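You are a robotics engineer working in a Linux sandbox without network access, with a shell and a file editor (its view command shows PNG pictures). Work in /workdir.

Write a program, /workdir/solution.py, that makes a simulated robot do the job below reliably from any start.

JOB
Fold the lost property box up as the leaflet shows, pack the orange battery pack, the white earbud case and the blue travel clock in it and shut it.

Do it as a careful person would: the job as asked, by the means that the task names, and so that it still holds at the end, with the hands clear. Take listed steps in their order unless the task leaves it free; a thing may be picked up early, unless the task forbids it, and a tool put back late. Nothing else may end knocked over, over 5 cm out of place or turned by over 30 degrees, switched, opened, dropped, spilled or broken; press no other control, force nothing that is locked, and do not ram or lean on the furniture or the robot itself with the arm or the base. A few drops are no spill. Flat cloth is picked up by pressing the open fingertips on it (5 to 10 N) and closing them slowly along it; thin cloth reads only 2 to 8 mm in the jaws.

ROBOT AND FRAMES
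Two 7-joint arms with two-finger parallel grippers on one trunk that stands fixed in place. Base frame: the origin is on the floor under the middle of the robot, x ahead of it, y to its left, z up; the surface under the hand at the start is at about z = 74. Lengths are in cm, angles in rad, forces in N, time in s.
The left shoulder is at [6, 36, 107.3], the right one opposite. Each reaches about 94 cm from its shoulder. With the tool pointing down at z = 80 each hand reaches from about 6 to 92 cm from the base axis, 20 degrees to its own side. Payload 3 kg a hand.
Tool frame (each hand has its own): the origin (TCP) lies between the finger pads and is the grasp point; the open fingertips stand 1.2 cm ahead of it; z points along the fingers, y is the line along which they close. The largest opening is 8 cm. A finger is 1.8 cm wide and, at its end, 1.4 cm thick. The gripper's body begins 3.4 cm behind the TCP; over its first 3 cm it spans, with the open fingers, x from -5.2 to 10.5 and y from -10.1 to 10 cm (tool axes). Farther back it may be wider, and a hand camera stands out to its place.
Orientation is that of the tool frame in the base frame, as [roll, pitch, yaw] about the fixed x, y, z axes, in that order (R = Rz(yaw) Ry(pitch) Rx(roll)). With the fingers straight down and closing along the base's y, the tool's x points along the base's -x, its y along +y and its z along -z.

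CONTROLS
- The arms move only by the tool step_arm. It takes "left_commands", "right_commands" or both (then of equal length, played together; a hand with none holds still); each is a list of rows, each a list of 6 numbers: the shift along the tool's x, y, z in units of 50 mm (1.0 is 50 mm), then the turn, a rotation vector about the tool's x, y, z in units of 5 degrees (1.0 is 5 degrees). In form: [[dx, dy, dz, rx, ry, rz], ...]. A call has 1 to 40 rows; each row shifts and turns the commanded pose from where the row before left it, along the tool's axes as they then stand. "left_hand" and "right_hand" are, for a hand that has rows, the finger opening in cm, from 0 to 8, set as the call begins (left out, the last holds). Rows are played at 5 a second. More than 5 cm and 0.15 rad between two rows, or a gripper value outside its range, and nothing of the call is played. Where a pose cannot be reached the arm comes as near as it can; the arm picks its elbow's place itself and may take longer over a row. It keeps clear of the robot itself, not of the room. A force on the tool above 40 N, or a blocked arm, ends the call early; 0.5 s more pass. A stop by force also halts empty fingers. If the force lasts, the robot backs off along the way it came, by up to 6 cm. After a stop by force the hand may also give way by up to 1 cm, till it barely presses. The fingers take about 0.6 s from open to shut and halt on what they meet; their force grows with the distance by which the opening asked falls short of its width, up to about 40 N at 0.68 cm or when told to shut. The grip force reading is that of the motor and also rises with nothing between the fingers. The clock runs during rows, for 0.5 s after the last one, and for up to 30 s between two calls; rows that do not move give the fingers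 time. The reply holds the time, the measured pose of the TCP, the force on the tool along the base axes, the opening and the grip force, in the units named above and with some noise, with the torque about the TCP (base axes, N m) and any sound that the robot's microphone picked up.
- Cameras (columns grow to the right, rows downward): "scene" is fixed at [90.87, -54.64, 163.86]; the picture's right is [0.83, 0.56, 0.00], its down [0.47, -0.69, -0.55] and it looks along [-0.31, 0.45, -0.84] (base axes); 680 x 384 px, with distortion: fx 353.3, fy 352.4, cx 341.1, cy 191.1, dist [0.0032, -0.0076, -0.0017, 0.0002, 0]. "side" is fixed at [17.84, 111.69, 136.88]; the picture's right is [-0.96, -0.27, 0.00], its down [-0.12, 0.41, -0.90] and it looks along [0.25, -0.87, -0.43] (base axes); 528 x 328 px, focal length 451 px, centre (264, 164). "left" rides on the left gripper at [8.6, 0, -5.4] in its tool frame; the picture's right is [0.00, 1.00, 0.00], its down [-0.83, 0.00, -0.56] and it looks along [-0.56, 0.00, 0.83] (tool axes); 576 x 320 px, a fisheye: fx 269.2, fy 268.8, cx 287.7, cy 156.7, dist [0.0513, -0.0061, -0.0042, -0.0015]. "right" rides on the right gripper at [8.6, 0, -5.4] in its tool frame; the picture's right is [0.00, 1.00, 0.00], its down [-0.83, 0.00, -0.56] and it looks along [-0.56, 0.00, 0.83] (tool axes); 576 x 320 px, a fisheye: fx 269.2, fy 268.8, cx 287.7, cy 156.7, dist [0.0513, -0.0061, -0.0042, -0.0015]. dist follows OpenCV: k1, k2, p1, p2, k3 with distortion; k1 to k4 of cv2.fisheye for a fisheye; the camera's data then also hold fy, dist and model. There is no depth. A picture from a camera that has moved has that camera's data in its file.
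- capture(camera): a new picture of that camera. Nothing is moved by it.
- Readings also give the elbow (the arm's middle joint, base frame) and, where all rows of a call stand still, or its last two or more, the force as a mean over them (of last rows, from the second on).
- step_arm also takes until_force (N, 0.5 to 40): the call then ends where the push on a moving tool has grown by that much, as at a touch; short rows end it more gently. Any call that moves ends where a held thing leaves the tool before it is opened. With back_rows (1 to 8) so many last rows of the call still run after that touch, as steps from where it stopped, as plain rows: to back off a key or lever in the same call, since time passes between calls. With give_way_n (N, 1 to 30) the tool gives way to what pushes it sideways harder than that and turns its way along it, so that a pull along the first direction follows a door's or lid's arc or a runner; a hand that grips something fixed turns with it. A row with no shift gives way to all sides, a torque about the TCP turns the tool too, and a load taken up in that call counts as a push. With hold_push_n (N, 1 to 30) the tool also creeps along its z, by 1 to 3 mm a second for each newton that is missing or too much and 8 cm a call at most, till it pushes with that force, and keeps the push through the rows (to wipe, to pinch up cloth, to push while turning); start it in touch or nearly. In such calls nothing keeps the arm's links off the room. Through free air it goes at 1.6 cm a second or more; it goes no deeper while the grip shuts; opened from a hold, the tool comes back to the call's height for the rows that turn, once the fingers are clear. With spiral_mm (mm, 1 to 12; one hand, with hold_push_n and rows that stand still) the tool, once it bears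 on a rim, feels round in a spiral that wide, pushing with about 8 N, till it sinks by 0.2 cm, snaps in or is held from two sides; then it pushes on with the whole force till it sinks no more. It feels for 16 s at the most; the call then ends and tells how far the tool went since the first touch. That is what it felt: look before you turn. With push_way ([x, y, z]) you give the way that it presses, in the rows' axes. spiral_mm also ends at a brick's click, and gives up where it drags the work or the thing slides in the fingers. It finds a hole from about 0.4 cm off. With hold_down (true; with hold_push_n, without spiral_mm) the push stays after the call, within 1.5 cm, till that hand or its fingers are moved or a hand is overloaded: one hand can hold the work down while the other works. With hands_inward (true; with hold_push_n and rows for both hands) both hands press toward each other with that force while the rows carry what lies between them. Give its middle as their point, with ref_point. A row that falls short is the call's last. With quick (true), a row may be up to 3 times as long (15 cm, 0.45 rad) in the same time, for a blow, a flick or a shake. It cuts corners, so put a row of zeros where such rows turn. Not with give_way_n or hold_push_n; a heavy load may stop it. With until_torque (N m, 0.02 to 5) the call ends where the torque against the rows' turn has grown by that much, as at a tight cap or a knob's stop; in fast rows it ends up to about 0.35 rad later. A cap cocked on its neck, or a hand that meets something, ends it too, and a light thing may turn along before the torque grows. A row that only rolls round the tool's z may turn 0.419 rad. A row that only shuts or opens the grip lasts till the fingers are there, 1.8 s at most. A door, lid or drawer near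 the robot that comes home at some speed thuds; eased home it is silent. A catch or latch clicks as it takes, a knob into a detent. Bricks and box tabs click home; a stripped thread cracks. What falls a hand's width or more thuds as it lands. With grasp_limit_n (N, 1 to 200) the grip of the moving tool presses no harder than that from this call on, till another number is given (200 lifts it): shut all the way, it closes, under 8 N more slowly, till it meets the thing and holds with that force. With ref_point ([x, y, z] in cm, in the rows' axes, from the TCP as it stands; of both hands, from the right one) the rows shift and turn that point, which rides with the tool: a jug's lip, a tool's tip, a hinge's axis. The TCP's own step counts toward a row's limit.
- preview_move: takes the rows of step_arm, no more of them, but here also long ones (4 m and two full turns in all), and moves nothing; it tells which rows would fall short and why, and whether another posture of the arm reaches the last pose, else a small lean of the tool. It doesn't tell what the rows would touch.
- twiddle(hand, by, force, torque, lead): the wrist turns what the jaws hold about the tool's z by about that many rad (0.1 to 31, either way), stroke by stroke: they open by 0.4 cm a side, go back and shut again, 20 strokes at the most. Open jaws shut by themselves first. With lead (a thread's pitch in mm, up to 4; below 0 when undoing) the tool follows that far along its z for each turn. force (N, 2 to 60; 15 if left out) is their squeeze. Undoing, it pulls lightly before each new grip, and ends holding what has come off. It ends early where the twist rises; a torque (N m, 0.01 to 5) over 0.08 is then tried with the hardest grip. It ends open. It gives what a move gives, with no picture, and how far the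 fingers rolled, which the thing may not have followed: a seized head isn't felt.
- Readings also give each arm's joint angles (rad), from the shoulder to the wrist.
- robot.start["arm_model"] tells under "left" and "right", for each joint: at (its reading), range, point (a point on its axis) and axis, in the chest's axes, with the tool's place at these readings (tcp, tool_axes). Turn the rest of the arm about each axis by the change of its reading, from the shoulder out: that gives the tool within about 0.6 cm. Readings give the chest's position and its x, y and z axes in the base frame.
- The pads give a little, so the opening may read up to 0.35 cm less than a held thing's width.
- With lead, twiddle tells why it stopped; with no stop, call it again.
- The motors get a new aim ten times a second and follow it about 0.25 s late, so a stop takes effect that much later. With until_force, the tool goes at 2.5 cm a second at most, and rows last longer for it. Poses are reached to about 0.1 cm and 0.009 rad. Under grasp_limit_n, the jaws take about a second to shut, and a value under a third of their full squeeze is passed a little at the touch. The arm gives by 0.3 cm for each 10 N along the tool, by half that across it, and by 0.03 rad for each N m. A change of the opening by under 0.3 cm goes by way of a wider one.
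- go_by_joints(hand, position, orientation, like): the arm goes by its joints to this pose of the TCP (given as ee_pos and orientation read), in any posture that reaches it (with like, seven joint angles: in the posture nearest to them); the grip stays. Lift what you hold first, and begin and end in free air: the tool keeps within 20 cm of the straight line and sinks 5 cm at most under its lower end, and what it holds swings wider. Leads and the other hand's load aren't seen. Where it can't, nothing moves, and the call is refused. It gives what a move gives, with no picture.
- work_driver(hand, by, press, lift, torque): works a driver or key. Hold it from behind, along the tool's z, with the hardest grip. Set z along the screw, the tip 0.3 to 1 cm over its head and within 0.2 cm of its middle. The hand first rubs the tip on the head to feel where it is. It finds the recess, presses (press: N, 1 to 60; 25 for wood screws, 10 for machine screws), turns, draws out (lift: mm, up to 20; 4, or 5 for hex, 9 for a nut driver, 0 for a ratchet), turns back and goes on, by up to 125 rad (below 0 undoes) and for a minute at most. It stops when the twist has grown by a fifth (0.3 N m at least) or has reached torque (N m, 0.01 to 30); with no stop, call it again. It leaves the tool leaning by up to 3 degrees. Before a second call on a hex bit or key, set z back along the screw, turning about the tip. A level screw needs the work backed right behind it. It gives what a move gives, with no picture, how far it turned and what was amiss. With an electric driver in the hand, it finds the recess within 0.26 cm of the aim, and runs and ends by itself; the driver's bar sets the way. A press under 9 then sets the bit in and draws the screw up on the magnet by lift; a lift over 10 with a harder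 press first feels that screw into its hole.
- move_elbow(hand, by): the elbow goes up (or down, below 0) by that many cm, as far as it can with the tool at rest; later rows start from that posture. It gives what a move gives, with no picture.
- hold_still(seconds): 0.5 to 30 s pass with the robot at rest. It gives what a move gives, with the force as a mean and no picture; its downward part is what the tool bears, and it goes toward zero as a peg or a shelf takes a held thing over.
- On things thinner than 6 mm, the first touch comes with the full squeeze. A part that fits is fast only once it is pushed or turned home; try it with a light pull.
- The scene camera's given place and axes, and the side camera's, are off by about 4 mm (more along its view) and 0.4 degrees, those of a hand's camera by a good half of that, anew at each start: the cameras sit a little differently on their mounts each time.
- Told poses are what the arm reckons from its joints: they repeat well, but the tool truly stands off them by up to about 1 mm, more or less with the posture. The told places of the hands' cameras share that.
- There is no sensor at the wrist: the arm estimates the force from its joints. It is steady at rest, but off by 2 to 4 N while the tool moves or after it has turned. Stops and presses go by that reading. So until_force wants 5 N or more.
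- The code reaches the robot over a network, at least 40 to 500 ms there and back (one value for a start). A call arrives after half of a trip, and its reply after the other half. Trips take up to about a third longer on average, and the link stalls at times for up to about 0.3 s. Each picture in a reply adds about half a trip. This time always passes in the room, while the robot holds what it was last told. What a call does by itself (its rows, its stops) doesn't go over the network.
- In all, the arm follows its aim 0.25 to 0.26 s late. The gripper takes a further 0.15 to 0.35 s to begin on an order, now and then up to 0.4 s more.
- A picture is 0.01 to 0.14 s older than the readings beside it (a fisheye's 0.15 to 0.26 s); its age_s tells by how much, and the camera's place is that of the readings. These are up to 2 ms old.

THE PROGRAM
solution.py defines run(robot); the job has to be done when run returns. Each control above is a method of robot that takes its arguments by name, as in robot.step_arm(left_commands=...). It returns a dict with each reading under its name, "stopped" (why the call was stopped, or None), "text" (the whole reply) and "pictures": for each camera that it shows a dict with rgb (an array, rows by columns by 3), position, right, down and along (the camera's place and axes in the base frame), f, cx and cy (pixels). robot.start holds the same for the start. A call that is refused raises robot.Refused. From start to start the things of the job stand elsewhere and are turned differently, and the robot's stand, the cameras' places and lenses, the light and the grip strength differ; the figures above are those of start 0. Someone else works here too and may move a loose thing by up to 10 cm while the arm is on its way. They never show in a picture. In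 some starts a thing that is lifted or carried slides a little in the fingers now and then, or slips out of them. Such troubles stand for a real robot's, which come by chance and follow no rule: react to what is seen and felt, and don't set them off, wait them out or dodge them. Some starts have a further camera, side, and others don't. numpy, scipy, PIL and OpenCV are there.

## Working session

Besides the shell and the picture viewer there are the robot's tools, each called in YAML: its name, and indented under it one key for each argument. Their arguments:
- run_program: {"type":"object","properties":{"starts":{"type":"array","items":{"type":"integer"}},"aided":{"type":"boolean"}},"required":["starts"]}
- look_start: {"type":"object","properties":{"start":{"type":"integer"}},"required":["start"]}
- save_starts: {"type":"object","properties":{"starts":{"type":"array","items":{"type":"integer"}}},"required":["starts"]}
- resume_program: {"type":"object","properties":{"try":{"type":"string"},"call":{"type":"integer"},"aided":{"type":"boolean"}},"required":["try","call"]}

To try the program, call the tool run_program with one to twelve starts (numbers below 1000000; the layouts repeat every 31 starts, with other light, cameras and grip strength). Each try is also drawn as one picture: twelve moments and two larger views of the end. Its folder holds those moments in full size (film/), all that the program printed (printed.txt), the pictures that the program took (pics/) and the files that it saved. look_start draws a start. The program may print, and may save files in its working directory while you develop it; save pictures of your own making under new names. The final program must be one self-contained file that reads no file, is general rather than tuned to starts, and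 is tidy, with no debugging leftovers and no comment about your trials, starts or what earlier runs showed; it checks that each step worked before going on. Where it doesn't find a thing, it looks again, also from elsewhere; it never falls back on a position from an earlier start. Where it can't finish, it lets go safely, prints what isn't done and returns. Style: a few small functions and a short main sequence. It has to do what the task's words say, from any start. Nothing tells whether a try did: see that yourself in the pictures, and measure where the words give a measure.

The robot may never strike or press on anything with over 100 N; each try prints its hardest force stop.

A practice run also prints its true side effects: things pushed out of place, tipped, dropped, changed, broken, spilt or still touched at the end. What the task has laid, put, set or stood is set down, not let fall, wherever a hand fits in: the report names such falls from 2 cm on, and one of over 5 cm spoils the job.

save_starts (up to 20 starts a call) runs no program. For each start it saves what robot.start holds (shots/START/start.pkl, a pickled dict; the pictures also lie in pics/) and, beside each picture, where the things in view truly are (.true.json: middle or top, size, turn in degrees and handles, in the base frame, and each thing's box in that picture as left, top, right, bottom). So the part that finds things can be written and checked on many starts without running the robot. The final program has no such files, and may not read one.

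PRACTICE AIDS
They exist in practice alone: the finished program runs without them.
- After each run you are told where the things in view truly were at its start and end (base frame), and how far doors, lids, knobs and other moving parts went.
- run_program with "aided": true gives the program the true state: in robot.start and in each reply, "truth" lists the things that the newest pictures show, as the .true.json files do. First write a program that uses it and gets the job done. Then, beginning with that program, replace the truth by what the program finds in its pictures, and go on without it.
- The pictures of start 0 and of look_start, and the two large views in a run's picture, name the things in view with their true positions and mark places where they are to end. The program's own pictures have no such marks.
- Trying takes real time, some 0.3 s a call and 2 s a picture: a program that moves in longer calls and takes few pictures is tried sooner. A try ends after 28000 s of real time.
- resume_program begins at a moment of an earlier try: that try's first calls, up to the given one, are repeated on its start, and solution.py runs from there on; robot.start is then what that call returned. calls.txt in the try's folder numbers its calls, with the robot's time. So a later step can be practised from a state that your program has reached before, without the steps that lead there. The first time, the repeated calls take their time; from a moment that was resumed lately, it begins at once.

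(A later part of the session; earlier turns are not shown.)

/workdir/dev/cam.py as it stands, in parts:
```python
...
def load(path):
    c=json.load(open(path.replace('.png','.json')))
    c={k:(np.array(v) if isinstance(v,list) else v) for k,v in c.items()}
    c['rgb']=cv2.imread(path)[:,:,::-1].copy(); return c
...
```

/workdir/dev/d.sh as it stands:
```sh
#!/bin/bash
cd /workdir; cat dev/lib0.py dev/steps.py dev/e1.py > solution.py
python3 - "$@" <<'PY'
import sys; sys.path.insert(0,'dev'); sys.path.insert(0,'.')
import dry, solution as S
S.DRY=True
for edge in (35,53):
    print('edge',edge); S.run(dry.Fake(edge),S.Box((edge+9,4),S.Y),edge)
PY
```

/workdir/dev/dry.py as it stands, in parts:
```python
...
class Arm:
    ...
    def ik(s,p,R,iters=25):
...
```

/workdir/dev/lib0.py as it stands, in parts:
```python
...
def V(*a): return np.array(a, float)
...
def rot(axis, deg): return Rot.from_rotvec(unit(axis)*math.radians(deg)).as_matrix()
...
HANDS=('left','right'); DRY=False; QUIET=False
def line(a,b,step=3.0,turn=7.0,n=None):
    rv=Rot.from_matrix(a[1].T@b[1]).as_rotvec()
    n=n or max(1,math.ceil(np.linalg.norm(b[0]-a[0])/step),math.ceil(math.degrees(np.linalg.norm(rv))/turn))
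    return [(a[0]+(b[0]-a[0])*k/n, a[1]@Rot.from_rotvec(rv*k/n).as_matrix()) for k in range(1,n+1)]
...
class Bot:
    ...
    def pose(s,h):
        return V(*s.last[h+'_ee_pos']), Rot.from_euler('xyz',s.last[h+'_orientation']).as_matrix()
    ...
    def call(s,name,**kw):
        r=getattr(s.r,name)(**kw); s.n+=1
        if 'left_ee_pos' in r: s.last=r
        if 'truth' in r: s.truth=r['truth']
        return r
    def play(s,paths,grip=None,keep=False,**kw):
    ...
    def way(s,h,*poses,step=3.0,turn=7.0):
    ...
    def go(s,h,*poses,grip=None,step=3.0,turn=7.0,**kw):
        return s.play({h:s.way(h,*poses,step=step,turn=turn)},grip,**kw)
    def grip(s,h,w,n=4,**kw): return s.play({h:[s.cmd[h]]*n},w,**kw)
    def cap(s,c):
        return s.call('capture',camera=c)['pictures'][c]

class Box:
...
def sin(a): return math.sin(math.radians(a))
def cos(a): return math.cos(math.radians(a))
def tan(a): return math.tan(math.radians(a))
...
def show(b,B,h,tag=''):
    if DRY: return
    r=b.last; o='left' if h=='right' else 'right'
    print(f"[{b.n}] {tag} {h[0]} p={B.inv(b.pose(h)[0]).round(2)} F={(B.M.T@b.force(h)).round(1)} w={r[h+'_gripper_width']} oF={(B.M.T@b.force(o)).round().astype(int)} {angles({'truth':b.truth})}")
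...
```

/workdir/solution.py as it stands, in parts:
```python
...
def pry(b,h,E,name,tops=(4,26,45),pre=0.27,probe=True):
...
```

```bash
cd /workdir; cp dev/steps.py dev/steps_old.py
cat > dev/steps.py <<'E'
def tbox(b):
    if DRY: return b.B
    for c in (None,'scene','side'):
        if c: b.cap(c)
        t={x['name'][18:]:x for x in b.truth if x['name'].startswith('lost')}
        if '' in t: break
    c=V(*t['']['centre']); a=math.radians(t['']['yaw']); ev=V(math.sin(a),-math.cos(a),0)
    return Box(c,ev)
def still(b,h,n): return [b.cmd[h]]*n
def wait(b,s): b.call('hold_still',seconds=s)
def hold(b,B,h,u,v,R,force=25):
    b.go(h,raised(b,h),B.T(u,v,9,R),grip=0)
    b.go(h,B.T(u,v,1.0,R))
    b.play({h:still(b,h,4)},hold_push_n=force,hold_down=True,push_way=list(R.T@-Z))
def raised(b,h,height=9):
    p,R=b.cmd[h]; return (V(p[0],p[1],max(p[2],74+height)),R)
def rest(b,B,hands=None):
    hands=hands or HANDS
    b.play({h:b.way(h,raised(b,h),B.T(2,27 if h==B.F else -27,14,B.R())) for h in hands})
def drag(b,B,T):
    spots={B.F:(2,11),B.K:(2,-22)}
    b.play({h:b.way(h,B.T(*s,6,B.R()),B.T(*s,0.8,B.R())) for h,s in spots.items()},grip=0)
    a0=math.atan2(B.v[1],B.v[0]); a1=math.atan2(T.v[1],T.v[0])
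    n=int(max(np.linalg.norm(B.P(*s,0)-T.P(*s,0)) for s in spots.values())/0.8)+2
    paths={h:[] for h in spots}
    b.play({h:b.way(h,B.T(*s,-0.1,B.R()),step=0.1) for h,s in spots.items()},keep=True)
    for k in list(np.linspace(0,1,n)):
        a=a0+(a1-a0)*k; C=Box(B.o+(T.o-B.o)*k,(math.cos(a),math.sin(a)))
        for h,s in spots.items(): paths[h].append(C.T(*s,-0.1,C.R()))
    b.play(paths,keep=True); show(b,T,'left','dragged')
    b.play({h:b.way(h,b.cmd[h][0]+Z*3) for h in spots})
    b.B=T
def tr(b,name,key='now'):
    return next((x[key] for x in b.truth if x['name'].endswith(name)),np.nan)
class Edge:
    """A panel's hinge point, its outward direction and the tool that works on it."""
    def __init__(s,B,u,v,out,length,cam):
        s.B=B; s.u,s.v=u,v; s.e=V(cos(out),sin(out)); s.L=length; s.cam=cam
        s.loc=V(-0.9*cos(out-cam),0,1.2)
    def P(s,d,h,lean=0,shift=0):
        q=V(s.u,s.v)+s.e*d+V(-s.e[1],s.e[0])*shift
        return s.B.T(*q,h,s.B.R(s.cam,*(s.e*lean)),s.loc)
    def arc(s,t,r,lean=0,shift=0): return s.P(r*cos(t)+0.1*sin(t),0.1+r*sin(t)-0.1*cos(t),lean,shift)
def under(b,h,E,lean=25):
    L=E.L
    b.go(h,raised(b,h),E.P(L+1.5,9,lean),E.P(L+1.5,-2.3,lean),E.P(L-0.8,-2.3,lean),grip=0)
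def reverse_lift(b,B):
    F,K=B.F,B.K
    hold(b,B,K,12.3,-7,B.R(250,lu=10,lv=-8))
    E=Edge(B,9.6,3,180,24.4,180); under(b,F,E)
    ts=np.linspace(-4,31,14)
    b.go(F,*[E.arc(t,23.6,25) for t in ts]); wait(b,3); show(b,B,F,'reverse')
    b.go(F,*[E.arc(t,23.6,25) for t in ts[::-1][:9]],E.P(27,3,25))
    b.go(K,b.cmd[K][0]+Z*2.5,step=0.3); b.go(K,raised(b,K)); show(b,B,F,'free')
def crease(b,h,E,over,shift=0,scoop=False):
    L=E.L; P=lambda d,z: E.P(d,z,10*np.clip(1-d/(L-1.3),0,1),shift)
    arc=lambda t,r=L-1.2: P(r*cos(t)+0.1*sin(t),0.1+r*sin(t)-0.1*cos(t))
    if scoop:
        under(b,h,E)
        b.go(h,*[E.arc(t,L-0.8-0.4*max(t,0)/90,25-15*max(t,0)/90,shift*max(t,0)/90) for t in np.arange(-15,91,15)],step=1.5)
    else:
        b.go(h,raised(b,h),P(L+0.8,9),P(L+0.8,0.45),grip=0)
        b.go(h,*[P((L-0.1)*cos(t),max(0.45,L*sin(t)-1.1)) for t in np.arange(15,86,10)],step=1.5)
    b.go(h,*[arc(t) for t in np.linspace(90,over,9)],step=1.0)
    wait(b,5); show(b,E.B,h,'over')
    b.go(h,*[arc(t) for t in np.linspace(over,70,7)],P(L-1.3,L-1),P(L-1.3,9),step=1.5); show(b,E.B,h,'   free')
def side(b,B,s,over=160):
    F,K=B.F,B.K
    b.go(F,raised(b,F),B.T(15*s,14,11,B.R()))
    hold(b,B,K,-7*s,-5.7,B.R(270,lu=12*s,lv=-11))
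    E=Edge(B,9.6*s,7.0,90-90*s,5.2,180)
    crease(b,F,E,over,0,s<0)
    b.play({F:b.way(F,B.T(15*s,14,12,B.R())),K:b.way(K,raised(b,K))})
def pinch_side(b,B,h,s,v,tilt=5):
    R=B.R(90 if v>0 else 270,lu=tilt*s,lv=20*np.sign(v))
    P=lambda z: B.T(s*(9.6+(z-0.1)*tan(tilt)),v,z,R)
    b.go(h,raised(b,h),P(9),grip=4.5); b.go(h,P(3.2))
    b.grip(h,0,5)
def let_go(b,h,w=4):
    b.grip(h,w,4); b.go(h,raised(b,h,10))
def ear(b,B,su,sv,over=142,keep=False):
    h,o=(B.F,B.K) if sv>0 else (B.K,B.F)
    def xy(t,n,a=4.0):
        return su*(9.85-a*sin(t)+n*cos(t)), sv*(8.23+a*cos(t)+n*sin(t))
    cam=180-sv*70; R=B.R(cam)
    sup=lambda t: 0.1+0.9*abs((x:=cos(cam)*su*cos(t)+sin(cam)*sv*sin(t)))+1.8*math.sqrt(max(0,1-x*x))
    b.go(h,raised(b,h),B.T(*xy(0,4),9,R),grip=0)
    pinch_side(b,B,o,su,-5.8*sv)
    b.go(h,B.T(*xy(0,4),3,R))
    b.go(h,*[B.T(*xy(t,sup(t)),3,R) for t in np.linspace(0,over,13)],step=1.2)
    wait(b,5)
    b.go(h,*[B.T(*xy(t,sup(t)+0.3),3,R) for t in np.linspace(over,55,7)],step=1.5)
    b.go(h,raised(b,h))
    let_go(b,o)
    show(b,B,h,'   ear')
def turned(pose,point,axis,deg):
    Q=rot(axis,deg); return (point+Q@(pose[0]-point),Q@pose[1])
def tilt_path(b,B,h,s,deg):
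    base=b.cmd[h]; axis=np.cross(B.u*s,Z)
    return [turned(base,B.P(-9.6*s,0,0),axis,t) for t in np.linspace(0,deg,8)]
def front_wall(b,B):
    F,K=B.F,B.K; E=Edge(B,7,8.45,90,10.65,90); L=E.L
    b.go(F,raised(b,F),E.P(L+3,10,28),E.P(L+3,2.6,28),grip=0)
    pinch_side(b,B,K,1,-5.8,0)
    up=tilt_path(b,B,K,1,18); b.play({K:up}); b.cap('side'); show(b,B,K,'tilted')
    b.go(F,E.P(L-1.2,2.6,28))
    b.play({K:up[::-1]}); show(b,B,F,'scooped')
    b.go(F,*[E.arc(t,9.75-0.5*t/90,28-10*t/90) for t in np.arange(22,93,7)],step=1.5)
    wait(b,3); show(b,B,F,'up')
    b.go(F,E.P(9,9,10),step=1.5); show(b,B,F,'free')
def roll(b,B):
    F=B.F
    P=lambda v,z,l,w: B.T(-1,v,z,B.R(lv=l),(0,(w-0.4)/2,1.2))
    b.go(F,B.T(4,21,13,B.R(90)),P(26,11,20,5.6),P(26,3.3,43,5.6),grip=5.6)
    for q in ((18,3.3,43),(15,4.6,43),(12,4.8,43),(10,4.5,43),(8.65,4.2,43),(8.65,3.9,31),(8.65,3.6,20)):
        b.go(F,P(*q,5.6),step=1.0,turn=4); show(b,B,F,str(q))
    b.cap('side')
    for q in ((8.65,3.1,15,5.1),(8.65,2.6,10,4.6),(8.65,2.2,7,4.0),(8.65,1.9,5,3.4),(8.65,1.9,2,2.6),(8.6,1.9,0,1.8),(8.6,1.9,0,1.1)):
        b.play({F:line(b.cmd[F],P(*q),n=3)+[P(*q)]},q[3],grasp_limit_n=25); show(b,B,F,str(q))
    b.grip(F,0); show(b,B,F,'shut'); print(b.last['text'][-300:] if not DRY else '')
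    let_go(b,F,3); show(b,B,F,'free')
E
cat > dev/e1.py <<'E'
def run(robot,B=None,edge=36):
    b=Bot(robot); b.B=B; B=tbox(b)
    T=Box((edge+10.5,(1+0.2*(edge-35))*B.m),Y*B.m)
    for k in range(3):
        drag(b,B,T); B=tbox(b)
        if np.linalg.norm(B.o-T.o)<0.8: break
    rest(b,B)
    reverse_lift(b,B); B=tbox(b)
    for s in (-1,1):
        side(b,B,s); B=tbox(b)
    for su,sv in ((1,-1),(-1,-1),(-1,1),(1,1)):
        ear(b,B,su,sv); B=tbox(b)
    front_wall(b,B); B=tbox(b)
    roll(b,B)
    let_go(b,B.K); show(b,B,B.K,'all free')
    b.cap('side'); b.cap('scene')
E
time bash dev/d.sh
```

```text
edge 35
DRY[9] reverse_lift:151 under:147 reach=4.61('left', 15)/23 lim=0.00('left', 10, 'q7=2.08')/23
DRY[10] run:230 reverse_lift:153 lim=0.00('left', 0, 'q7=2.08')/14
DRY[12] run:230 reverse_lift:154 lim=0.00('left', 5, 'q7=2.08')/13
DRY[15] run:232 side:170 lim=0.00('left', 0, 'q7=2.08')/11
DRY[19] crease:160 under:147 reach=0.19('left', 4)/16 lim=0.00('left', 4, 'q7=2.08')/16
DRY[20] side:173 crease:161 lim=0.01('left', 1, 'q7=2.07')/10
DRY[21] side:173 crease:165 clear=0.94(8,)/9
DRY[23] side:173 crease:167 clear=0.94(0,)/15
DRY[31] side:173 crease:165 clear=0.94(8,)/9
DRY[33] side:173 crease:167 clear=0.94(0,)/15

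edge 53
DRY[21] side:173 crease:165 clear=0.94(8,)/9
DRY[23] side:173 crease:167 clear=0.94(0,)/15
DRY[31] side:173 crease:165 clear=0.94(8,)/9
DRY[33] side:173 crease:167 clear=0.94(0,)/15

real	0m8.687s
user	0m8.368s
sys	0m0.219s
```

```bash
cd /workdir; python3 -c "
import pickle,numpy as np
S=pickle.load(open('shots/0/start.pkl','rb'))
for h in ('left','right'):
    m=S['arm_model'][h]; print(h,m['at'],m['range'])
print([k for k in S])
"
```

```text
left [0.26442, -0.16266, 0.11624, 2.50839, 0.02723, 0.79535, 0.35971] [[-2.86234, 2.86234], [-1.72788, 1.72788], [-2.86234, 2.86234], [0.10472, 3.03687], [-2.86234, 2.86234], [-0.57596, 3.12414], [-3.64774, 2.07694]]
right [-0.01693, -0.10559, 0.01309, 2.30174, 0.00157, 0.94492, -0.00471] [[-2.86234, 2.86234], [-1.72788, 1.72788], [-2.86234, 2.86234], [0.10472, 3.03687], [-2.86234, 2.86234], [-0.57596, 3.12414], [-3.64774, 2.07694]]
['stopped', 'text', 'time', 'left_ee_pos', 'left_orientation', 'left_wrist_force', 'left_wrist_torque', 'left_gripper_width', 'left_grasp_force', 'left_joint angles', 'left_elbow', 'right_ee_pos', 'right_orientation', 'right_wrist_force', 'right_wrist_torque', 'right_gripper_width', 'right_grasp_force', 'right_joint angles', 'right_elbow', 'chest position', 'chest axes', 'pictures', 'arm_model']
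```

```bash
cd /workdir; python3 - <<'E'
s=open('dev/steps.py').read()
s=s.replace("""    F,K=B.F,B.K
    hold(b,B,K,12.3,-7,B.R(250,lu=10,lv=-8))
    E=Edge(B,9.6,3,180,24.4,180); under(b,F,E)""","""    F,K='right','left'
    hold(b,B,K,12.3,7,B.R(110,lu=10,lv=8))
    E=Edge(B,9.6,-3,180,24.4,180); under(b,F,E)""")
s=s.replace("""    F,K=B.F,B.K
    b.go(F,raised(b,F),B.T(15*s,14,11,B.R()))
    hold(b,B,K,-7*s,-5.7,B.R(270,lu=12*s,lv=-11))
    E=Edge(B,9.6*s,7.0,90-90*s,5.2,180)
    crease(b,F,E,over,0,s<0)
    b.play({F:b.way(F,B.T(15*s,14,12,B.R())),K:b.way(K,raised(b,K))})""","""    F,K=HANDS[::s]
    b.go(F,raised(b,F),B.T(15*s,14*s,11,B.R()))
    hold(b,B,K,-7*s,-6*s,B.R(180+90*s,lu=12*s,lv=-13*s))
    E=Edge(B,9.6*s,7.3*s,90-90*s,5.2,180)
    crease(b,F,E,over,0,s<0)
    b.play({F:b.way(F,B.T(12*s,20*s,12,B.R())),K:b.way(K,raised(b,K),B.T(-4*s,-16*s,12,B.R()))})""")
open('dev/steps.py','w').write(s)
s=open('dev/e1.py').read()
s=s.replace("(1+0.2*(edge-35))*B.m","4")
open('dev/e1.py','w').write(s)
E
time bash dev/d.sh
```

```text
edge 35
DRY[9] reverse_lift:151 under:147 reach=1.72('right', 14)/23 lim=0.00('right', 10, 'q7=2.08')/23
DRY[15] run:232 side:170 lim=0.05('right', 7, 'q1=2.82')/11
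DRY[57] run:234 ear:188 lim=0.12('left', 7, 'q4=2.92')/8
DRY[61] run:234 ear:190 lim=0.11('left', 0, 'q4=2.93')/4

edge 53

real	0m11.324s
user	0m11.411s
sys	0m0.083s
```

```bash
cd /workdir; python3 - <<'E'
import sys; sys.path.insert(0,'dev'); sys.path.insert(0,'.')
import dry, solution as S, numpy as np
B=S.Box((45.5,4),S.Y)
for h,v in (('right',-3),('right',3),('left',-3),('left',-7)):
  for lean in (15,25):
    a=dry.Arm(h); E=S.Edge(B,9.6,v,180,24.4,180)
    p0=(a.tcp,a.R0)
    for q in S.line(p0,B.T(-10,v,12,B.R()))+S.line(B.T(-10,v,12,B.R()),E.P(25.9,9,lean))+S.line(E.P(25.9,9,lean),E.P(25.9,-2.3,lean)):
        e=a.ik(*q)
    print(h,v,lean,np.round(e,2),a.q.round(2))
E
grep -n "joint angles" -r runs/011_start0/printed.txt | head -3; head -20 runs/021_start0/calls.txt | cut -c1-200
```

```text
right -3 15 [0. 0.] [ 1.48  0.58 -0.49  2.51 -0.92 -0.04  2.01]
right -3 25 [0.01 0.  ] [ 1.95  0.76 -0.76  2.59 -0.41 -0.16  1.78]
right 3 15 [0. 0.] [ 1.4   0.6  -0.32  2.38 -0.68  0.09  1.83]
right 3 25 [0. 0.] [ 1.86  0.74 -0.66  2.42 -0.49 -0.    1.85]
left -3 15 [0. 0.] [ 1.57  0.6  -0.58  2.57 -0.85 -0.11  1.94]
left -3 25 [0.01 0.  ] [ 1.97  0.77 -0.79  2.64 -0.43 -0.21  1.79]
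left -7 15 [0. 0.] [ 1.46  0.59 -0.43  2.48 -0.79  0.    1.9 ]
left -7 25 [0.01 0.  ] [ 1.93  0.75 -0.73  2.54 -0.43 -0.11  1.8 ]
1 4.0 s step_arm
2 6.5 s step_arm
3 8.9 s step_arm
4 10.2 s step_arm
5 12.4 s step_arm
6 14.9 s step_arm
7 16.1 s step_arm
8 17.4 s step_arm
9 20.5 s step_arm
10 24.3 s step_arm
11 26.0 s step_arm
12 27.4 s step_arm
13 29.9 s step_arm
14 32.9 s step_arm
15 34.2 s step_arm
16 36.8 s step_arm
17 37.9 s step_arm
18 39.5 s step_arm
19 42.0 s step_arm
20 43.2 s step_arm
```

```bash
cd /workdir; python3 - <<'E'
s=open('dev/steps.py').read()
s=s.replace("""    E=Edge(B,9.6,-3,180,24.4,180); under(b,F,E)""","""    b.go(F,B.T(-6,-15,12,B.R(270)))
    E=Edge(B,9.6,-3,180,24.4,0); under(b,F,E)""")
s=s.replace("""    b.go(F,raised(b,F),B.T(15*s,14*s,11,B.R()))
""","""    b.go(F,raised(b,F),B.T(15*s,14*s,11,B.R(90+90*s)))
""")
s=s.replace("90-90*s,5.2,180)","90-90*s,5.2,90+90*s)")
s=s.replace("B.T(12*s,20*s,12,B.R()))","B.T(3+9*s,20*s,12,B.R(225-45*s)))")
open('dev/steps.py','w').write(s)
s=open('dev/e1.py').read()
s=s.replace("edge+10.5,4","edge+10.5,0.28*(edge-35)")
open('dev/e1.py','w').write(s)
E
time bash dev/d.sh
```

```text
edge 35
DRY[16] run:233 side:171 lim=0.09('right', 8, 'q4=2.95')/11
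DRY[20] crease:161 under:147 lim=0.08('right', 1, 'q4=2.96')/16

edge 53

real	0m10.503s
user	0m10.499s
sys	0m0.089s
```

```bash
cd /workdir; sed -i 's/B.T(15\*s,14\*s,11,B.R(90+90\*s))/B.T(15*s,(11+3*s)*s,11,B.R(90+90*s))/' dev/steps.py; bash dev/d.sh
```

```text
edge 35

edge 53
```

run_program:
  starts: [0]
  aided: true

```text
start 0: the program ran to its end; ended at 287 s after 117 calls; force stops 0; side effects: none; picture: runs/022_start0/film.png
truly, at the start (base frame, cm): lost property box middle [49.7, 7.9, 74.1], turned -168.0 degrees; orange battery pack middle [46.3, -35.9, 75.0], turned 118.0 degrees; lost property box inside top [49.7, 7.7, 74.2], turned -168.0 degrees; white earbud case middle [62.0, -49.9, 75.1], turned -145.0 degrees; blue travel clock middle [64.1, 34.8, 74.9], turned 67.0 degrees; lost property box front wall middle [47.4, 18.7, 74.1], turned to -0.0 degrees (shut 90.0, open 0.0); lost property box wall top middle [46.8, 21.5, 74.1], turned to -0.0 degrees (shut 90.0, open 0.0); lost property box inner wall middle [46.2, 24.2, 74.1], turned to -0.0 degrees (shut 90.0, open 0.0); lost property box left front ear middle [59.3, 21.3, 74.1], turned to -0.0 degrees (shut 90.0, open 0.0); lost property box right front ear middle [35.5, 16.2, 74.1], turned to -0.0 degrees (shut 90.0, open 0.0); lost property box left side middle [61.6, 10.4, 74.1], turned to 0.0 degrees (shut 90.0, open 0.0); lost property box right side middle [37.8, 5.3, 74.1], turned to 0.0 degrees (shut 90.0, open 0.0); lost property box lid flap middle [56.4, -23.5, 74.1], turned to 0.0 degrees (shut 90.0, open 0.0); lost property box back wall middle [52.0, -3.0, 74.1], turned to -0.0 degrees (shut 90.0, open 0.0); lost property box left back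 ear middle [63.9, -0.3, 74.1], turned to 0.0 degrees (shut 90.0, open 0.0); lost property box right back ear middle [40.1, -5.5, 74.1], turned to 0.0 degrees (shut 90.0, open 0.0)
truly, at the end (base frame, cm): lost property box middle [47.1, 0.2, 74.1], turned -175.0 degrees; orange battery pack middle [46.0, -39.0, 75.0], turned 124.0 degrees; lost property box inside top [47.2, 0.1, 74.2], turned -175.0 degrees; white earbud case middle [62.0, -49.9, 75.1], turned -145.0 degrees; blue travel clock middle [64.1, 34.8, 74.9], turned 67.0 degrees; lost property box wall top middle [46.4, 8.5, 79.3], turned to 84.2 degrees (shut 90.0, open 0.0); lost property box inner wall middle [46.5, 8.2, 76.8], turned to 95.0 degrees (shut 90.0, open 0.0); lost property box front wall middle [46.4, 8.7, 76.7], turned to 89.5 degrees (shut 90.0, open 0.0); lost property box left back ear middle [54.7, -7.9, 76.7], turned to 79.4 degrees (shut 90.0, open 0.0); lost property box right front ear middle [39.8, 7.9, 76.7], turned to 89.6 degrees (shut 90.0, open 0.0); lost property box left side middle [56.7, 1.1, 76.7], turned to 90.1 degrees (shut 90.0, open 0.0); lost property box left front ear middle [53.1, 9.0, 76.7], turned to 89.6 degrees (shut 90.0, open 0.0); lost property box right side middle [37.5, -0.6, 76.7], turned to 89.1 degrees (shut 90.0, open 0.0); lost property box back wall middle [48.1, -10.8, 74.1], turned to -0.0 degrees (shut 90.0, open 0.0); lost property box right back ear middle [41.0, -9.0, 76.7], turned to 79.7 degrees (shut 90.0, open 0.0); lost property box left lid wing middle [60.3, -20.9, 74.1], turned to 1.1 degrees (shut 90.0, open 0.0)
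truly, parts that move: lost property box front wall turns from 90 (shut) to 0 (open) degrees: -0 at the start, -0 to 90.6 on the way, 89.5 at the end; lost property box wall top turns from 90 (shut) to 0 (open) degrees: -0 at the start, -0 to 101.6 on the way, 84.2 at the end; lost property box inner wall turns from 90 (shut) to 0 (open) degrees: -0 at the start, -0 to 105.7 on the way, 95 at the end; lost property box left front ear turns from 90 (shut) to 0 (open) degrees: -0 at the start, -47.4 to 141 on the way, 89.6 at the end; lost property box right front ear turns from 90 (shut) to 0 (open) degrees: -0 at the start, -51.4 to 137.7 on the way, 89.6 at the end; lost property box left side turns from 90 (shut) to 0 (open) degrees: 0 at the start, -0.1 to 155.1 on the way, 90.1 at the end; lost property box right side turns from 90 (shut) to 0 (open) degrees: 0 at the start, 0 to 155.5 on the way, 89.1 at the end; lost property box lid flap turns from 90 (shut) to 0 (open) degrees: 0 at the start, 0 to 0.3 on the way, 0.3 at the end
b+=79 Eb-=80 Ef+=90 Ef-=94 FW=91 IW=13 S+=91 S-=81 WT=30 box=47.1,0.1,-174,z74.3,t1
[100] (8.65, 4.2, 43) l p=[-1.06  7.53  6.95] F=[-1.1  4.6 -1.8] w=5.61 oF=[1 0 5] BW=2 Eb+=79 Eb-=80 Ef+=93 Ef-=95 FW=91 IW=13 S+=90 S-=83 WT=42 box=47.1,0.0,-174
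[101] (8.65, 3.9, 31) l p=[-0.99  7.04  6.2 ] F=[-2.   4.2  0.6] w=5.61 oF=[0 2 7] BW=2 Eb+=79 Eb-=80 Ef+=90 Ef-=95 FW=90 IW=14 S+=90 S-=86 WT=62 box=47.1,0.2,-175
[102] (8.65, 3.6, 20) l p=[-0.99  6.59  5.66] F=[-1.7  2.7  0.3] w=5.61 oF=[0 2 7] BW=2 Eb+=79 Eb-=80 Ef+=90 Ef-=95 FW=90 IW=12 S+=90 S-=88 WT=78 box=47.1,0.2,-175
[104] (8.65, 3.1, 15, 5.1) l p=[-0.95  6.68  4.88] F=[-0.5  2.2 -0.4] w=5.13 oF=[1 0 6] BW=2 Eb+=79 Eb-=80 Ef+=90 Ef-=90 FW=89 IW=11 S+=90 S-=89 WT=93 box=47.1,0.2,-175
[105] (8.65, 2.6, 10, 4.6) l p=[-1.02  6.77  4.12] F=[0.6 0.2 0.9] w=4.62 oF=[1 1 4] BW=2 Eb+=79 Eb-=80 Ef+=90 Ef-=90 FW=90 IW=18 S+=90 S-=90 WT=100 box=47.1,0.2,-175
[106] (8.65, 2.2, 7, 4.0) l p=[-0.99  6.99  3.55] F=[ 0.3 -0.5 -0.1] w=4.05 oF=[0 2 4] BW=2 Eb+=79 Eb-=80 Ef+=90 Ef-=90 FW=90 IW=29 S+=90 S-=90 WT=101 box=47.2,0.3,-175
[107] (8.65, 1.9, 5, 3.4) l p=[-0.95  7.24  3.33] F=[-0.4  0.3 -0.2] w=3.36 oF=[2 2 4] BW=2 Eb+=79 Eb-=80 Ef+=90 Ef-=90 FW=90 IW=38 S+=90 S-=90 WT=102 box=47.2,0.3,-175
[108] (8.65, 1.9, 2, 2.6) l p=[-1.04  7.63  3.11] F=[-0.8  0.1 -1. ] w=2.58 oF=[1 2 5] BW=2 Eb+=79 Eb-=80 Ef+=90 Ef-=90 FW=90 IW=51 S+=90 S-=90 WT=102 box=47.1,0.3,-175
[109] (8.6, 1.9, 0, 1.8) l p=[-1.1   7.88  3.04] F=[-0.5 -1.  -2.3] w=1.83 oF=[0 2 5] Eb+=79 Eb-=80 Ef+=90 Ef-=90 FW=90 IW=61 S+=90 S-=90 WT=100 box=47.2,0.4,-176
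[110] (8.6, 1.9, 0, 1.1) l p=[-0.99  8.19  3.13] F=[-0.1 -2.8 -1.3] w=1.29 oF=[2 2 4] Eb+=79 Eb-=80 Ef+=90 Ef-=90 FW=89 IW=85 S+=90 S-=90 WT=84 box=47.2,0.4,-176
[111] shut l p=[-1.01  8.28  3.11] F=[-1.8  1.5 -0.1] w=0.63 oF=[ 2 -1  5] Eb+=79 Eb-=80 Ef+=90 Ef-=90 FW=90 IW=106 S+=91 S-=89 WT=75 box=47.2,0.2,-175
.15
right_grasp_force: 40.2
right_joint angles: [-0.311, 0.834, 0.749, 2.079, -0.546, 0.37, -0.911]
right_elbow: [33.88, -38.99, 124.09]
left joints allow a turn about the tool's z of: [5.061, -2.094]
chest position: [-0.0, -0.0, 107.3]
chest axes: [[1.0, 0.0, 0.0], [0.0, 1.0, 0.0], [0.0, 0.0, 1.0]]
[113] free l p=[-0.94  8.3   9.96] F=[-0.1  1.5 -1.6] w=3.03 oF=[2 1 7] Eb+=79 Eb-=80 Ef+=90 Ef-=90 FW=90 IW=95 S+=90 S-=89 WT=84 box=47.1,0.2,-175
[115] all free r p=[ 9.7  -6.13  9.99] F=[ 0.9 -1.2  4.1] w=3.96 oF=[ 0  1 -2] Eb+=79 Eb-=80 Ef+=90 Ef-=90 FW=90 IW=95 S+=90 S-=89 WT=84 box=47.1,0.2,-175
```

```bash
cd /workdir
head -36 runs/022_start0/printed.txt | cut -c1-190; tail -4 runs/022_start0/calls.txt
```

```text
[3] dragged l p=[ 2.03 11.12  1.42] F=[-0.6  7.4  9.2] w=0.0 oF=[ 3  3 10] box=47.2,0.7,-176
[7] dragged l p=[ 2.02 11.08  1.42] F=[-2.3  4.6  6. ] w=0.0 oF=[ 3 -1  6] box=46.9,0.3,-178
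[16] reverse r p=[-12.02  -2.92  12.88] F=[ 0.5 -1.1  3.5] w=0.0 oF=[-7  4 24] BW=5 Ef+=2 FW=3 S+=30 S-=5 box=48.3,0.4,-179,z79.2,t30
[19] free r p=[-18.55  -3.1    3.7 ] F=[0.4 0.8 4.2] w=0.0 oF=[ 2  2 -2] BW=2 S+=10 box=46.9,0.2,-178,z74.2,t1
[27] over r p=[-6.89 -7.24  2.81] F=[ 0.1 -1.  10.4] w=0.0 oF=[-2  4 25] BW=2 Eb-=-50 Ef-=-51 LID=3 S+=10 S-=156 box=47.1,0.1,-177
[28]    free r p=[-14.24  -7.35   9.65] F=[0.3 0.4 3.2] w=0.0 oF=[-3  4 25] BW=2 Eb-=-19 Ef-=-26 S+=10 S-=91 box=47.1,0.1,-177
[37] over l p=[7.   7.25 2.85] F=[1.9 1.5 5.6] w=0.0 oF=[-3 -2 26] BW=2 Eb+=-49 Eb-=-19 Ef+=-47 LID=3 S+=155 S-=91 box=47.0,0.2,-176
[38]    free l p=[14.07  7.32  9.41] F=[-0.7  1.4 -2.6] w=0.0 oF=[-2 -2 23] BW=2 Eb+=-25 Eb-=-19 Ef+=-20 Ef-=-26 LID=3 S+=90 S-=91 box=47.0,0.2,-176
[50]    ear r p=[  7.95 -12.49   8.94] F=[-0.6  1.   2. ] w=0.0 oF=[ 2  4 -1] BW=2 Eb+=80 Eb-=-19 Ef+=-20 LID=3 S+=85 S-=90 box=47.1,0.1,-175
[61]    ear r p=[ -7.54 -11.97   9.03] F=[3.1 0.7 1.8] w=0.0 oF=[ 2  1 -3] BW=2 Eb+=79 Eb-=80 Ef-=-26 LID=2 S+=85 S-=85 box=47.1,0.2,-175
[72]    ear l p=[-7.53 11.98  9.03] F=[ 2.3  1.5 -1. ] w=0.0 oF=[0 1 4] BW=2 Eb+=79 Eb-=80 Ef+=-20 Ef-=80 LID=2 S-=85 box=47.1,0.2,-175
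[83]    ear l p=[ 7.9  12.49  8.95] F=[ 1.7  0.7 -1. ] w=0.0 oF=[3 2 4] BW=2 Eb+=79 Eb-=80 Ef+=82 Ef-=80 LID=2 S+=85 box=47.1,0.3,-175
[89] tilted r p=[ 7.28 -6.21 10.06] F=[1.4 1.3 3.3] w=0.15 oF=[ 2  3 -2] BW=2 Eb+=79 Eb-=80 Ef+=82 S+=91 S-=85 box=46.5,0.2,-175,z77.3,t17
[91] scooped l p=[ 6.98 19.25  3.23] F=[ 3.5  3.1 -2.2] w=0.0 oF=[-1  1  6] BW=2 Eb+=79 Eb-=80 Ef+=82 Ef-=80 FW=13 IW=6 LID=2 S+=90 WT=7 box=47.1,0.1,-175
[93] up l p=[ 6.87  9.43 10.23] F=[ 1.9  2.5 -1.9] w=0.0 oF=[ 1 -2  6] BW=2 Eb+=79 Eb-=80 Ef+=90 Ef-=89 FW=87 IW=6 LID=2 S+=90 WT=6 box=47.1,0.2,-175
[94] free l p=[ 7.06 18.58 10.08] F=[ 2.7  1.2 -0.6] w=0.0 oF=[0 0 6] BW=2 Eb+=79 Eb-=80 Ef+=88 Ef-=80 FW=46 LID=2 S+=90 box=47.1,0.2,-175
[96] (18, 3.3, 43) l p=[-1.04 16.91  5.92] F=[-0.3  3.2 -3.7] w=5.61 oF=[1 1 5] BW=2 Eb+=79 Eb-=80 Ef+=88 Ef-=83 FW=59 IW=2 LID=2 S+=90 WT=2 box=47.1,0.2,-175
[97] (15, 4.6, 43) l p=[-0.91 13.96  7.25] F=[-2.   2.4 -3.2] w=5.61 oF=[1 2 2] BW=2 Eb+=79 Eb-=80 Ef+=89 Ef-=88 FW=79 IW=2 S+=91 S-=81 WT=2 box=47.1,0.2,-175,z74.2,t1
[98] (12, 4.8, 43) l p=[-1.01 10.96  7.46] F=[-0.9  5.5 -4.9] w=5.58 oF=[0 0 5] BW=2 Eb+=79 Eb-=80 Ef+=90 Ef-=91 FW=90 IW=9 S+=91 S-=81 WT=10 box=47.1,0.1,-174,z74.3,t1
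[99] (10, 4.5, 43) l p=[-0.98  8.94  7.13] F=[-1.9  5.9 -4.1] w=5.58 oF=[ 1 -2  5] BW=2 Eb+=79 Eb-=80 Ef+=90 Ef-=94 FW=91 IW=13 S+=91 S-=81 WT=30 box=47.1,0.1,-174,z74.3,t1
[100] (8.65, 4.2, 43) l p=[-1.06  7.53  6.95] F=[-1.1  4.6 -1.8] w=5.61 oF=[1 0 5] BW=2 Eb+=79 Eb-=80 Ef+=93 Ef-=95 FW=91 IW=13 S+=90 S-=83 WT=42 box=47.1,0.0,-174
[101] (8.65, 3.9, 31) l p=[-0.99  7.04  6.2 ] F=[-2.   4.2  0.6] w=5.61 oF=[0 2 7] BW=2 Eb+=79 Eb-=80 Ef+=90 Ef-=95 FW=90 IW=14 S+=90 S-=86 WT=62 box=47.1,0.2,-175
[102] (8.65, 3.6, 20) l p=[-0.99  6.59  5.66] F=[-1.7  2.7  0.3] w=5.61 oF=[0 2 7] BW=2 Eb+=79 Eb-=80 Ef+=90 Ef-=95 FW=90 IW=12 S+=90 S-=88 WT=78 box=47.1,0.2,-175
[104] (8.65, 3.1, 15, 5.1) l p=[-0.95  6.68  4.88] F=[-0.5  2.2 -0.4] w=5.13 oF=[1 0 6] BW=2 Eb+=79 Eb-=80 Ef+=90 Ef-=90 FW=89 IW=11 S+=90 S-=89 WT=93 box=47.1,0.2,-175
[105] (8.65, 2.6, 10, 4.6) l p=[-1.02  6.77  4.12] F=[0.6 0.2 0.9] w=4.62 oF=[1 1 4] BW=2 Eb+=79 Eb-=80 Ef+=90 Ef-=90 FW=90 IW=18 S+=90 S-=90 WT=100 box=47.1,0.2,-175
[106] (8.65, 2.2, 7, 4.0) l p=[-0.99  6.99  3.55] F=[ 0.3 -0.5 -0.1] w=4.05 oF=[0 2 4] BW=2 Eb+=79 Eb-=80 Ef+=90 Ef-=90 FW=90 IW=29 S+=90 S-=90 WT=101 box=47.2,0.3,-175
[107] (8.65, 1.9, 5, 3.4) l p=[-0.95  7.24  3.33] F=[-0.4  0.3 -0.2] w=3.36 oF=[2 2 4] BW=2 Eb+=79 Eb-=80 Ef+=90 Ef-=90 FW=90 IW=38 S+=90 S-=90 WT=102 box=47.2,0.3,-175
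[108] (8.65, 1.9, 2, 2.6) l p=[-1.04  7.63  3.11] F=[-0.8  0.1 -1. ] w=2.58 oF=[1 2 5] BW=2 Eb+=79 Eb-=80 Ef+=90 Ef-=90 FW=90 IW=51 S+=90 S-=90 WT=102 box=47.1,0.3,-175
[109] (8.6, 1.9, 0, 1.8) l p=[-1.1   7.88  3.04] F=[-0.5 -1.  -2.3] w=1.83 oF=[0 2 5] Eb+=79 Eb-=80 Ef+=90 Ef-=90 FW=90 IW=61 S+=90 S-=90 WT=100 box=47.2,0.4,-176
[110] (8.6, 1.9, 0, 1.1) l p=[-0.99  8.19  3.13] F=[-0.1 -2.8 -1.3] w=1.29 oF=[2 2 4] Eb+=79 Eb-=80 Ef+=90 Ef-=90 FW=89 IW=85 S+=90 S-=90 WT=84 box=47.2,0.4,-176
[111] shut l p=[-1.01  8.28  3.11] F=[-1.8  1.5 -0.1] w=0.63 oF=[ 2 -1  5] Eb+=79 Eb-=80 Ef+=90 Ef-=90 FW=90 IW=106 S+=91 S-=89 WT=75 box=47.2,0.2,-175
.15
right_grasp_force: 40.2
right_joint angles: [-0.311, 0.834, 0.749, 2.079, -0.546, 0.37, -0.911]
right_elbow: [33.88, -38.99, 124.09]
left joints allow a turn about the tool's z of: [5.061, -2.094]
114 284.9 s step_arm
115 286.4 s step_arm
116 286.6 s capture
117 286.8 s capture
```

View /workdir/runs/022_start0/film.png

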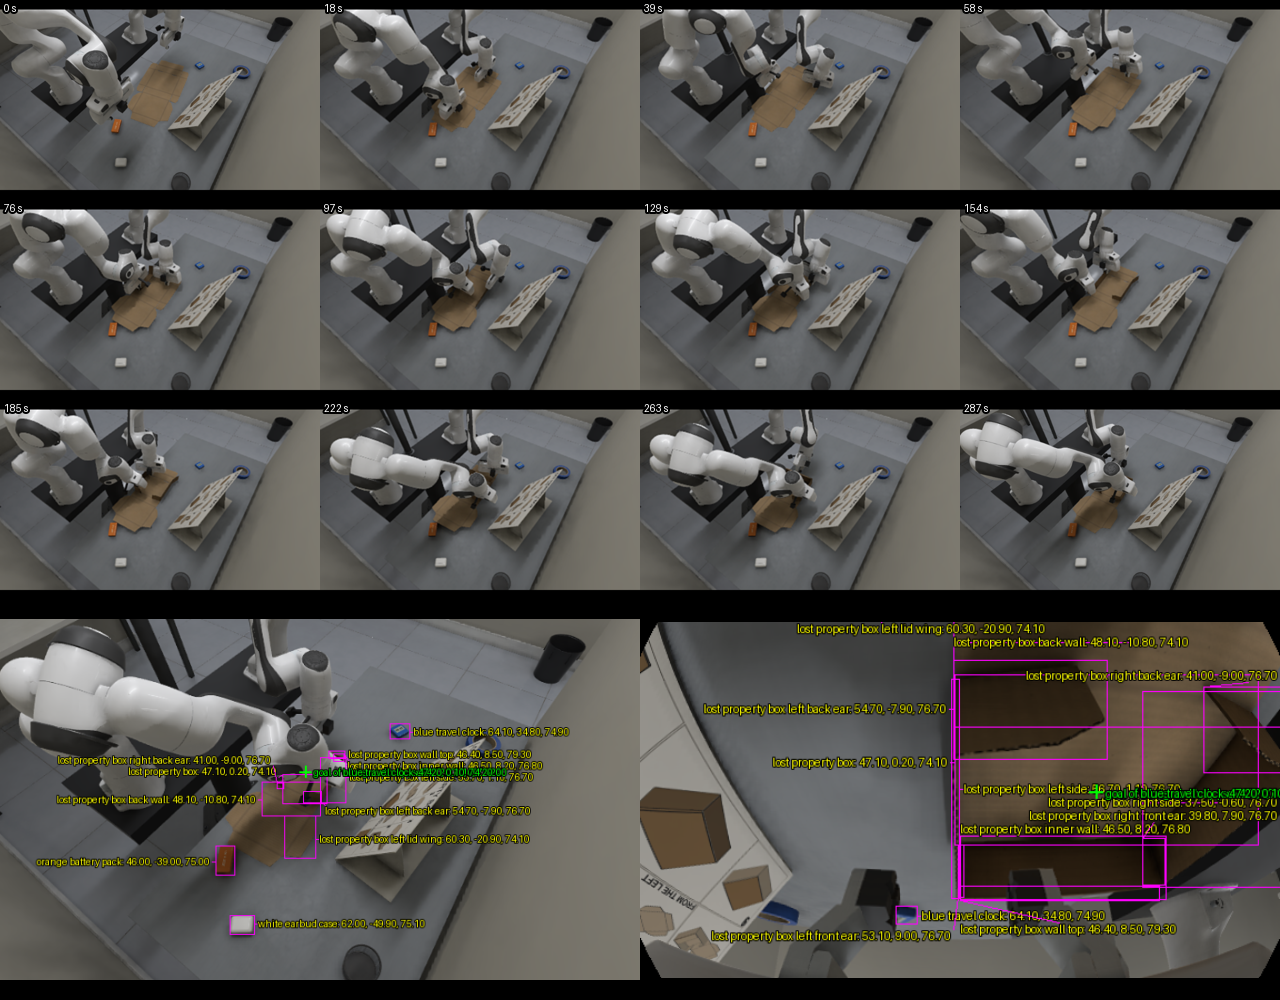

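```bash
cd /workdir; cp dev/e1.py dev/e1_front.py; cat >> dev/steps.py <<'E'
def move_box(b,B,T,hands,up=0.15):
    a=math.degrees(math.atan2(np.cross(B.v,T.v)[2],B.v@T.v))
    n=int(max(np.linalg.norm(T.o-B.o)/2,abs(a)/2))+2
    def at(h,k):
        p,R=turned(b.cmd[h],B.o,Z,a*k); return p+(T.o-B.o)*k+Z*up*min(1,5*k,5-5*k),R
    b.play({h:[at(h,(1-cos(180*k/n))/2) for k in range(1,n+1)] for h in hands}); b.B=T
def pinch_front(b,B,u=4):
    F=B.F; R=B.R()
    b.go(F,raised(b,F),B.T(u,8.2,9,R),grip=4); b.go(F,B.T(u,8.2,3,R)); b.grip(F,0,5,grasp_limit_n=200)
def back_wall(b,B):
    F,K=B.F,B.K; E=Edge(B,4,-8.45,270,25.95,270); L=E.L
    b.go(K,raised(b,K,12),E.P(L+3,12,28),E.P(L+3,2.6,28),grip=0)
    up=tilt_path(b,B,F,1,18); b.play({F:up}); b.cap('scene'); show(b,B,F,'tilted')
    b.go(K,E.P(L-1.2,2.6,28))
    b.play({F:up[::-1]}); show(b,B,K,'scooped')
    b.go(K,*[E.arc(t,L-1.3-2.2*(t/90)**2,28+14*t/90) for t in np.arange(10,91,10)],step=2); b.cap('scene'); show(b,B,K,'raised')
    b.go(K,E.P(0,12,42),E.P(-0.5,7.5,42),step=2); wait(b,2); b.cap('scene'); show(b,B,K,'up')
    b.go(K,E.P(2,14,42),E.P(4,21,42),E.P(16,20,42),E.P(25,13,42),E.P(30,13,42),E.P(30,26,30)); b.cap('scene'); show(b,B,K,'free')
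def flap(b,B,a0=48):
    K=B.K
    def P(a,beta,r=2.8):
        return B.T(0,-8.45-21.35*cos(a)-r*cos(a+beta),0.1+21.35*sin(a)+r*sin(a+beta),B.R(lv=a+beta-90))
    b.go(K,P(a0,0,8),grip=8); b.go(K,P(a0,0)); b.grip(K,0,5); b.cap('scene'); show(b,B,K,'pinched')
    b.go(K,*[P(a0+(2-a0)*k,120*k) for k in np.linspace(0,1,12)]); wait(b,5); b.cap('scene'); show(b,B,K,'over')
    b.go(K,*[P(2,t) for t in (105,90,75)]); b.grip(K,5); b.go(K,P(2,75,9),raised(b,K,14)); b.cap('scene'); show(b,B,K,'free')
def wings(b,B,over=160):
    W=Box(B.P(0,-22.5,0),B.v*B.m); F,K='right','left'
    hold(b,W,K,11.6,1.5,W.R(110,lu=10,lv=8))
    b.go(F,raised(b,F),W.T(-6,-15,12,W.R(270)))
    E=Edge(W,9.2,-1,180,22.9,0); under(b,F,E)
    ts=np.linspace(-4,33,14)
    b.go(F,*[E.arc(t,22.1,25) for t in ts]); wait(b,3); show(b,B,F,'reverse')
    b.go(F,*[E.arc(t,22.1,25) for t in ts[::-1][:9]],E.P(26,3,25))
    b.go(K,b.cmd[K][0]+Z*2.5,step=0.3); b.go(K,raised(b,K)); show(b,B,F,'free')
    for s in (-1,1):
        B=tbox(b); W=Box(B.P(0,-22.5,0),B.v*B.m); F,K=HANDS[::s]
        b.go(F,raised(b,F),W.T(15*s,(9+3*s)*s,11,W.R(90+90*s)))
        hold(b,W,K,-7*s,-5.5*s,W.R(180+90*s,lu=14*s,lv=-13*s))
        crease(b,F,Edge(W,9.2*s,2.5*s,90-90*s,4.5,90+90*s),over,0,s<0)
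        b.play({F:b.way(F,W.T(3+9*s,20*s,12,W.R(225-45*s))),K:b.way(K,raised(b,K),W.T(-4*s,-16*s,12,W.R()))})
E
cat > dev/e1.py <<'E'
def run(robot,B=None,edge=36):
    b=Bot(robot); b.B=B=B and Box((edge+10.5,0.28*(edge-35)),Y); B=tbox(b)
    rest(b,B,[B.K])
    T=Box((edge+10.5,22.5+0.28*(edge-35)),Y*B.m)
    pinch_front(b,B); move_box(b,B,T,[B.F]); B=tbox(b); show(b,B,B.F,'moved')
    back_wall(b,B)
    flap(b,B)
    let_go(b,B.F); B=tbox(b); show(b,B,B.F,'let go')
    wings(b,B)
    b.cap('side'); b.cap('scene')
E
time bash dev/d.sh
```

```text
edge 35
DRY[32] wings:251 hold:113 clear=0.23(12,)/14
DRY[33] wings:251 hold:114 clear=0.80(0,)/5
DRY[48] wings:262 crease:166 clear=-0.60(8,)/9
DRY[50] wings:262 crease:168 clear=-0.60(0,)/15
DRY[51] run:272 wings:263 clear=1.29(1,)/19
DRY[58] wings:262 crease:166 clear=-0.60(8,)/9
DRY[60] wings:262 crease:168 clear=-0.60(0,)/15
edge 53
DRY[32] wings:251 hold:113 clear=0.23(12,)/14
DRY[33] wings:251 hold:114 clear=0.80(0,)/5
DRY[37] run:272 wings:255 clear=1.48(13,)/14
DRY[39] run:272 wings:256 clear=1.48(0,)/13
DRY[47] wings:262 crease:162 clear=-0.57(9,)/10
DRY[48] wings:262 crease:166 clear=-1.11(4,)/9
DRY[50] wings:262 crease:168 clear=-1.08(3,)/15
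DRY[51] run:272 wings:263 clear=0.35(0,)/19
DRY[58] wings:262 crease:166 clear=-0.60(8,)/9
DRY[60] wings:262 crease:168 clear=-0.60(0,)/15
real	0m7.767s
user	0m7.475s
sys	0m0.232s
```

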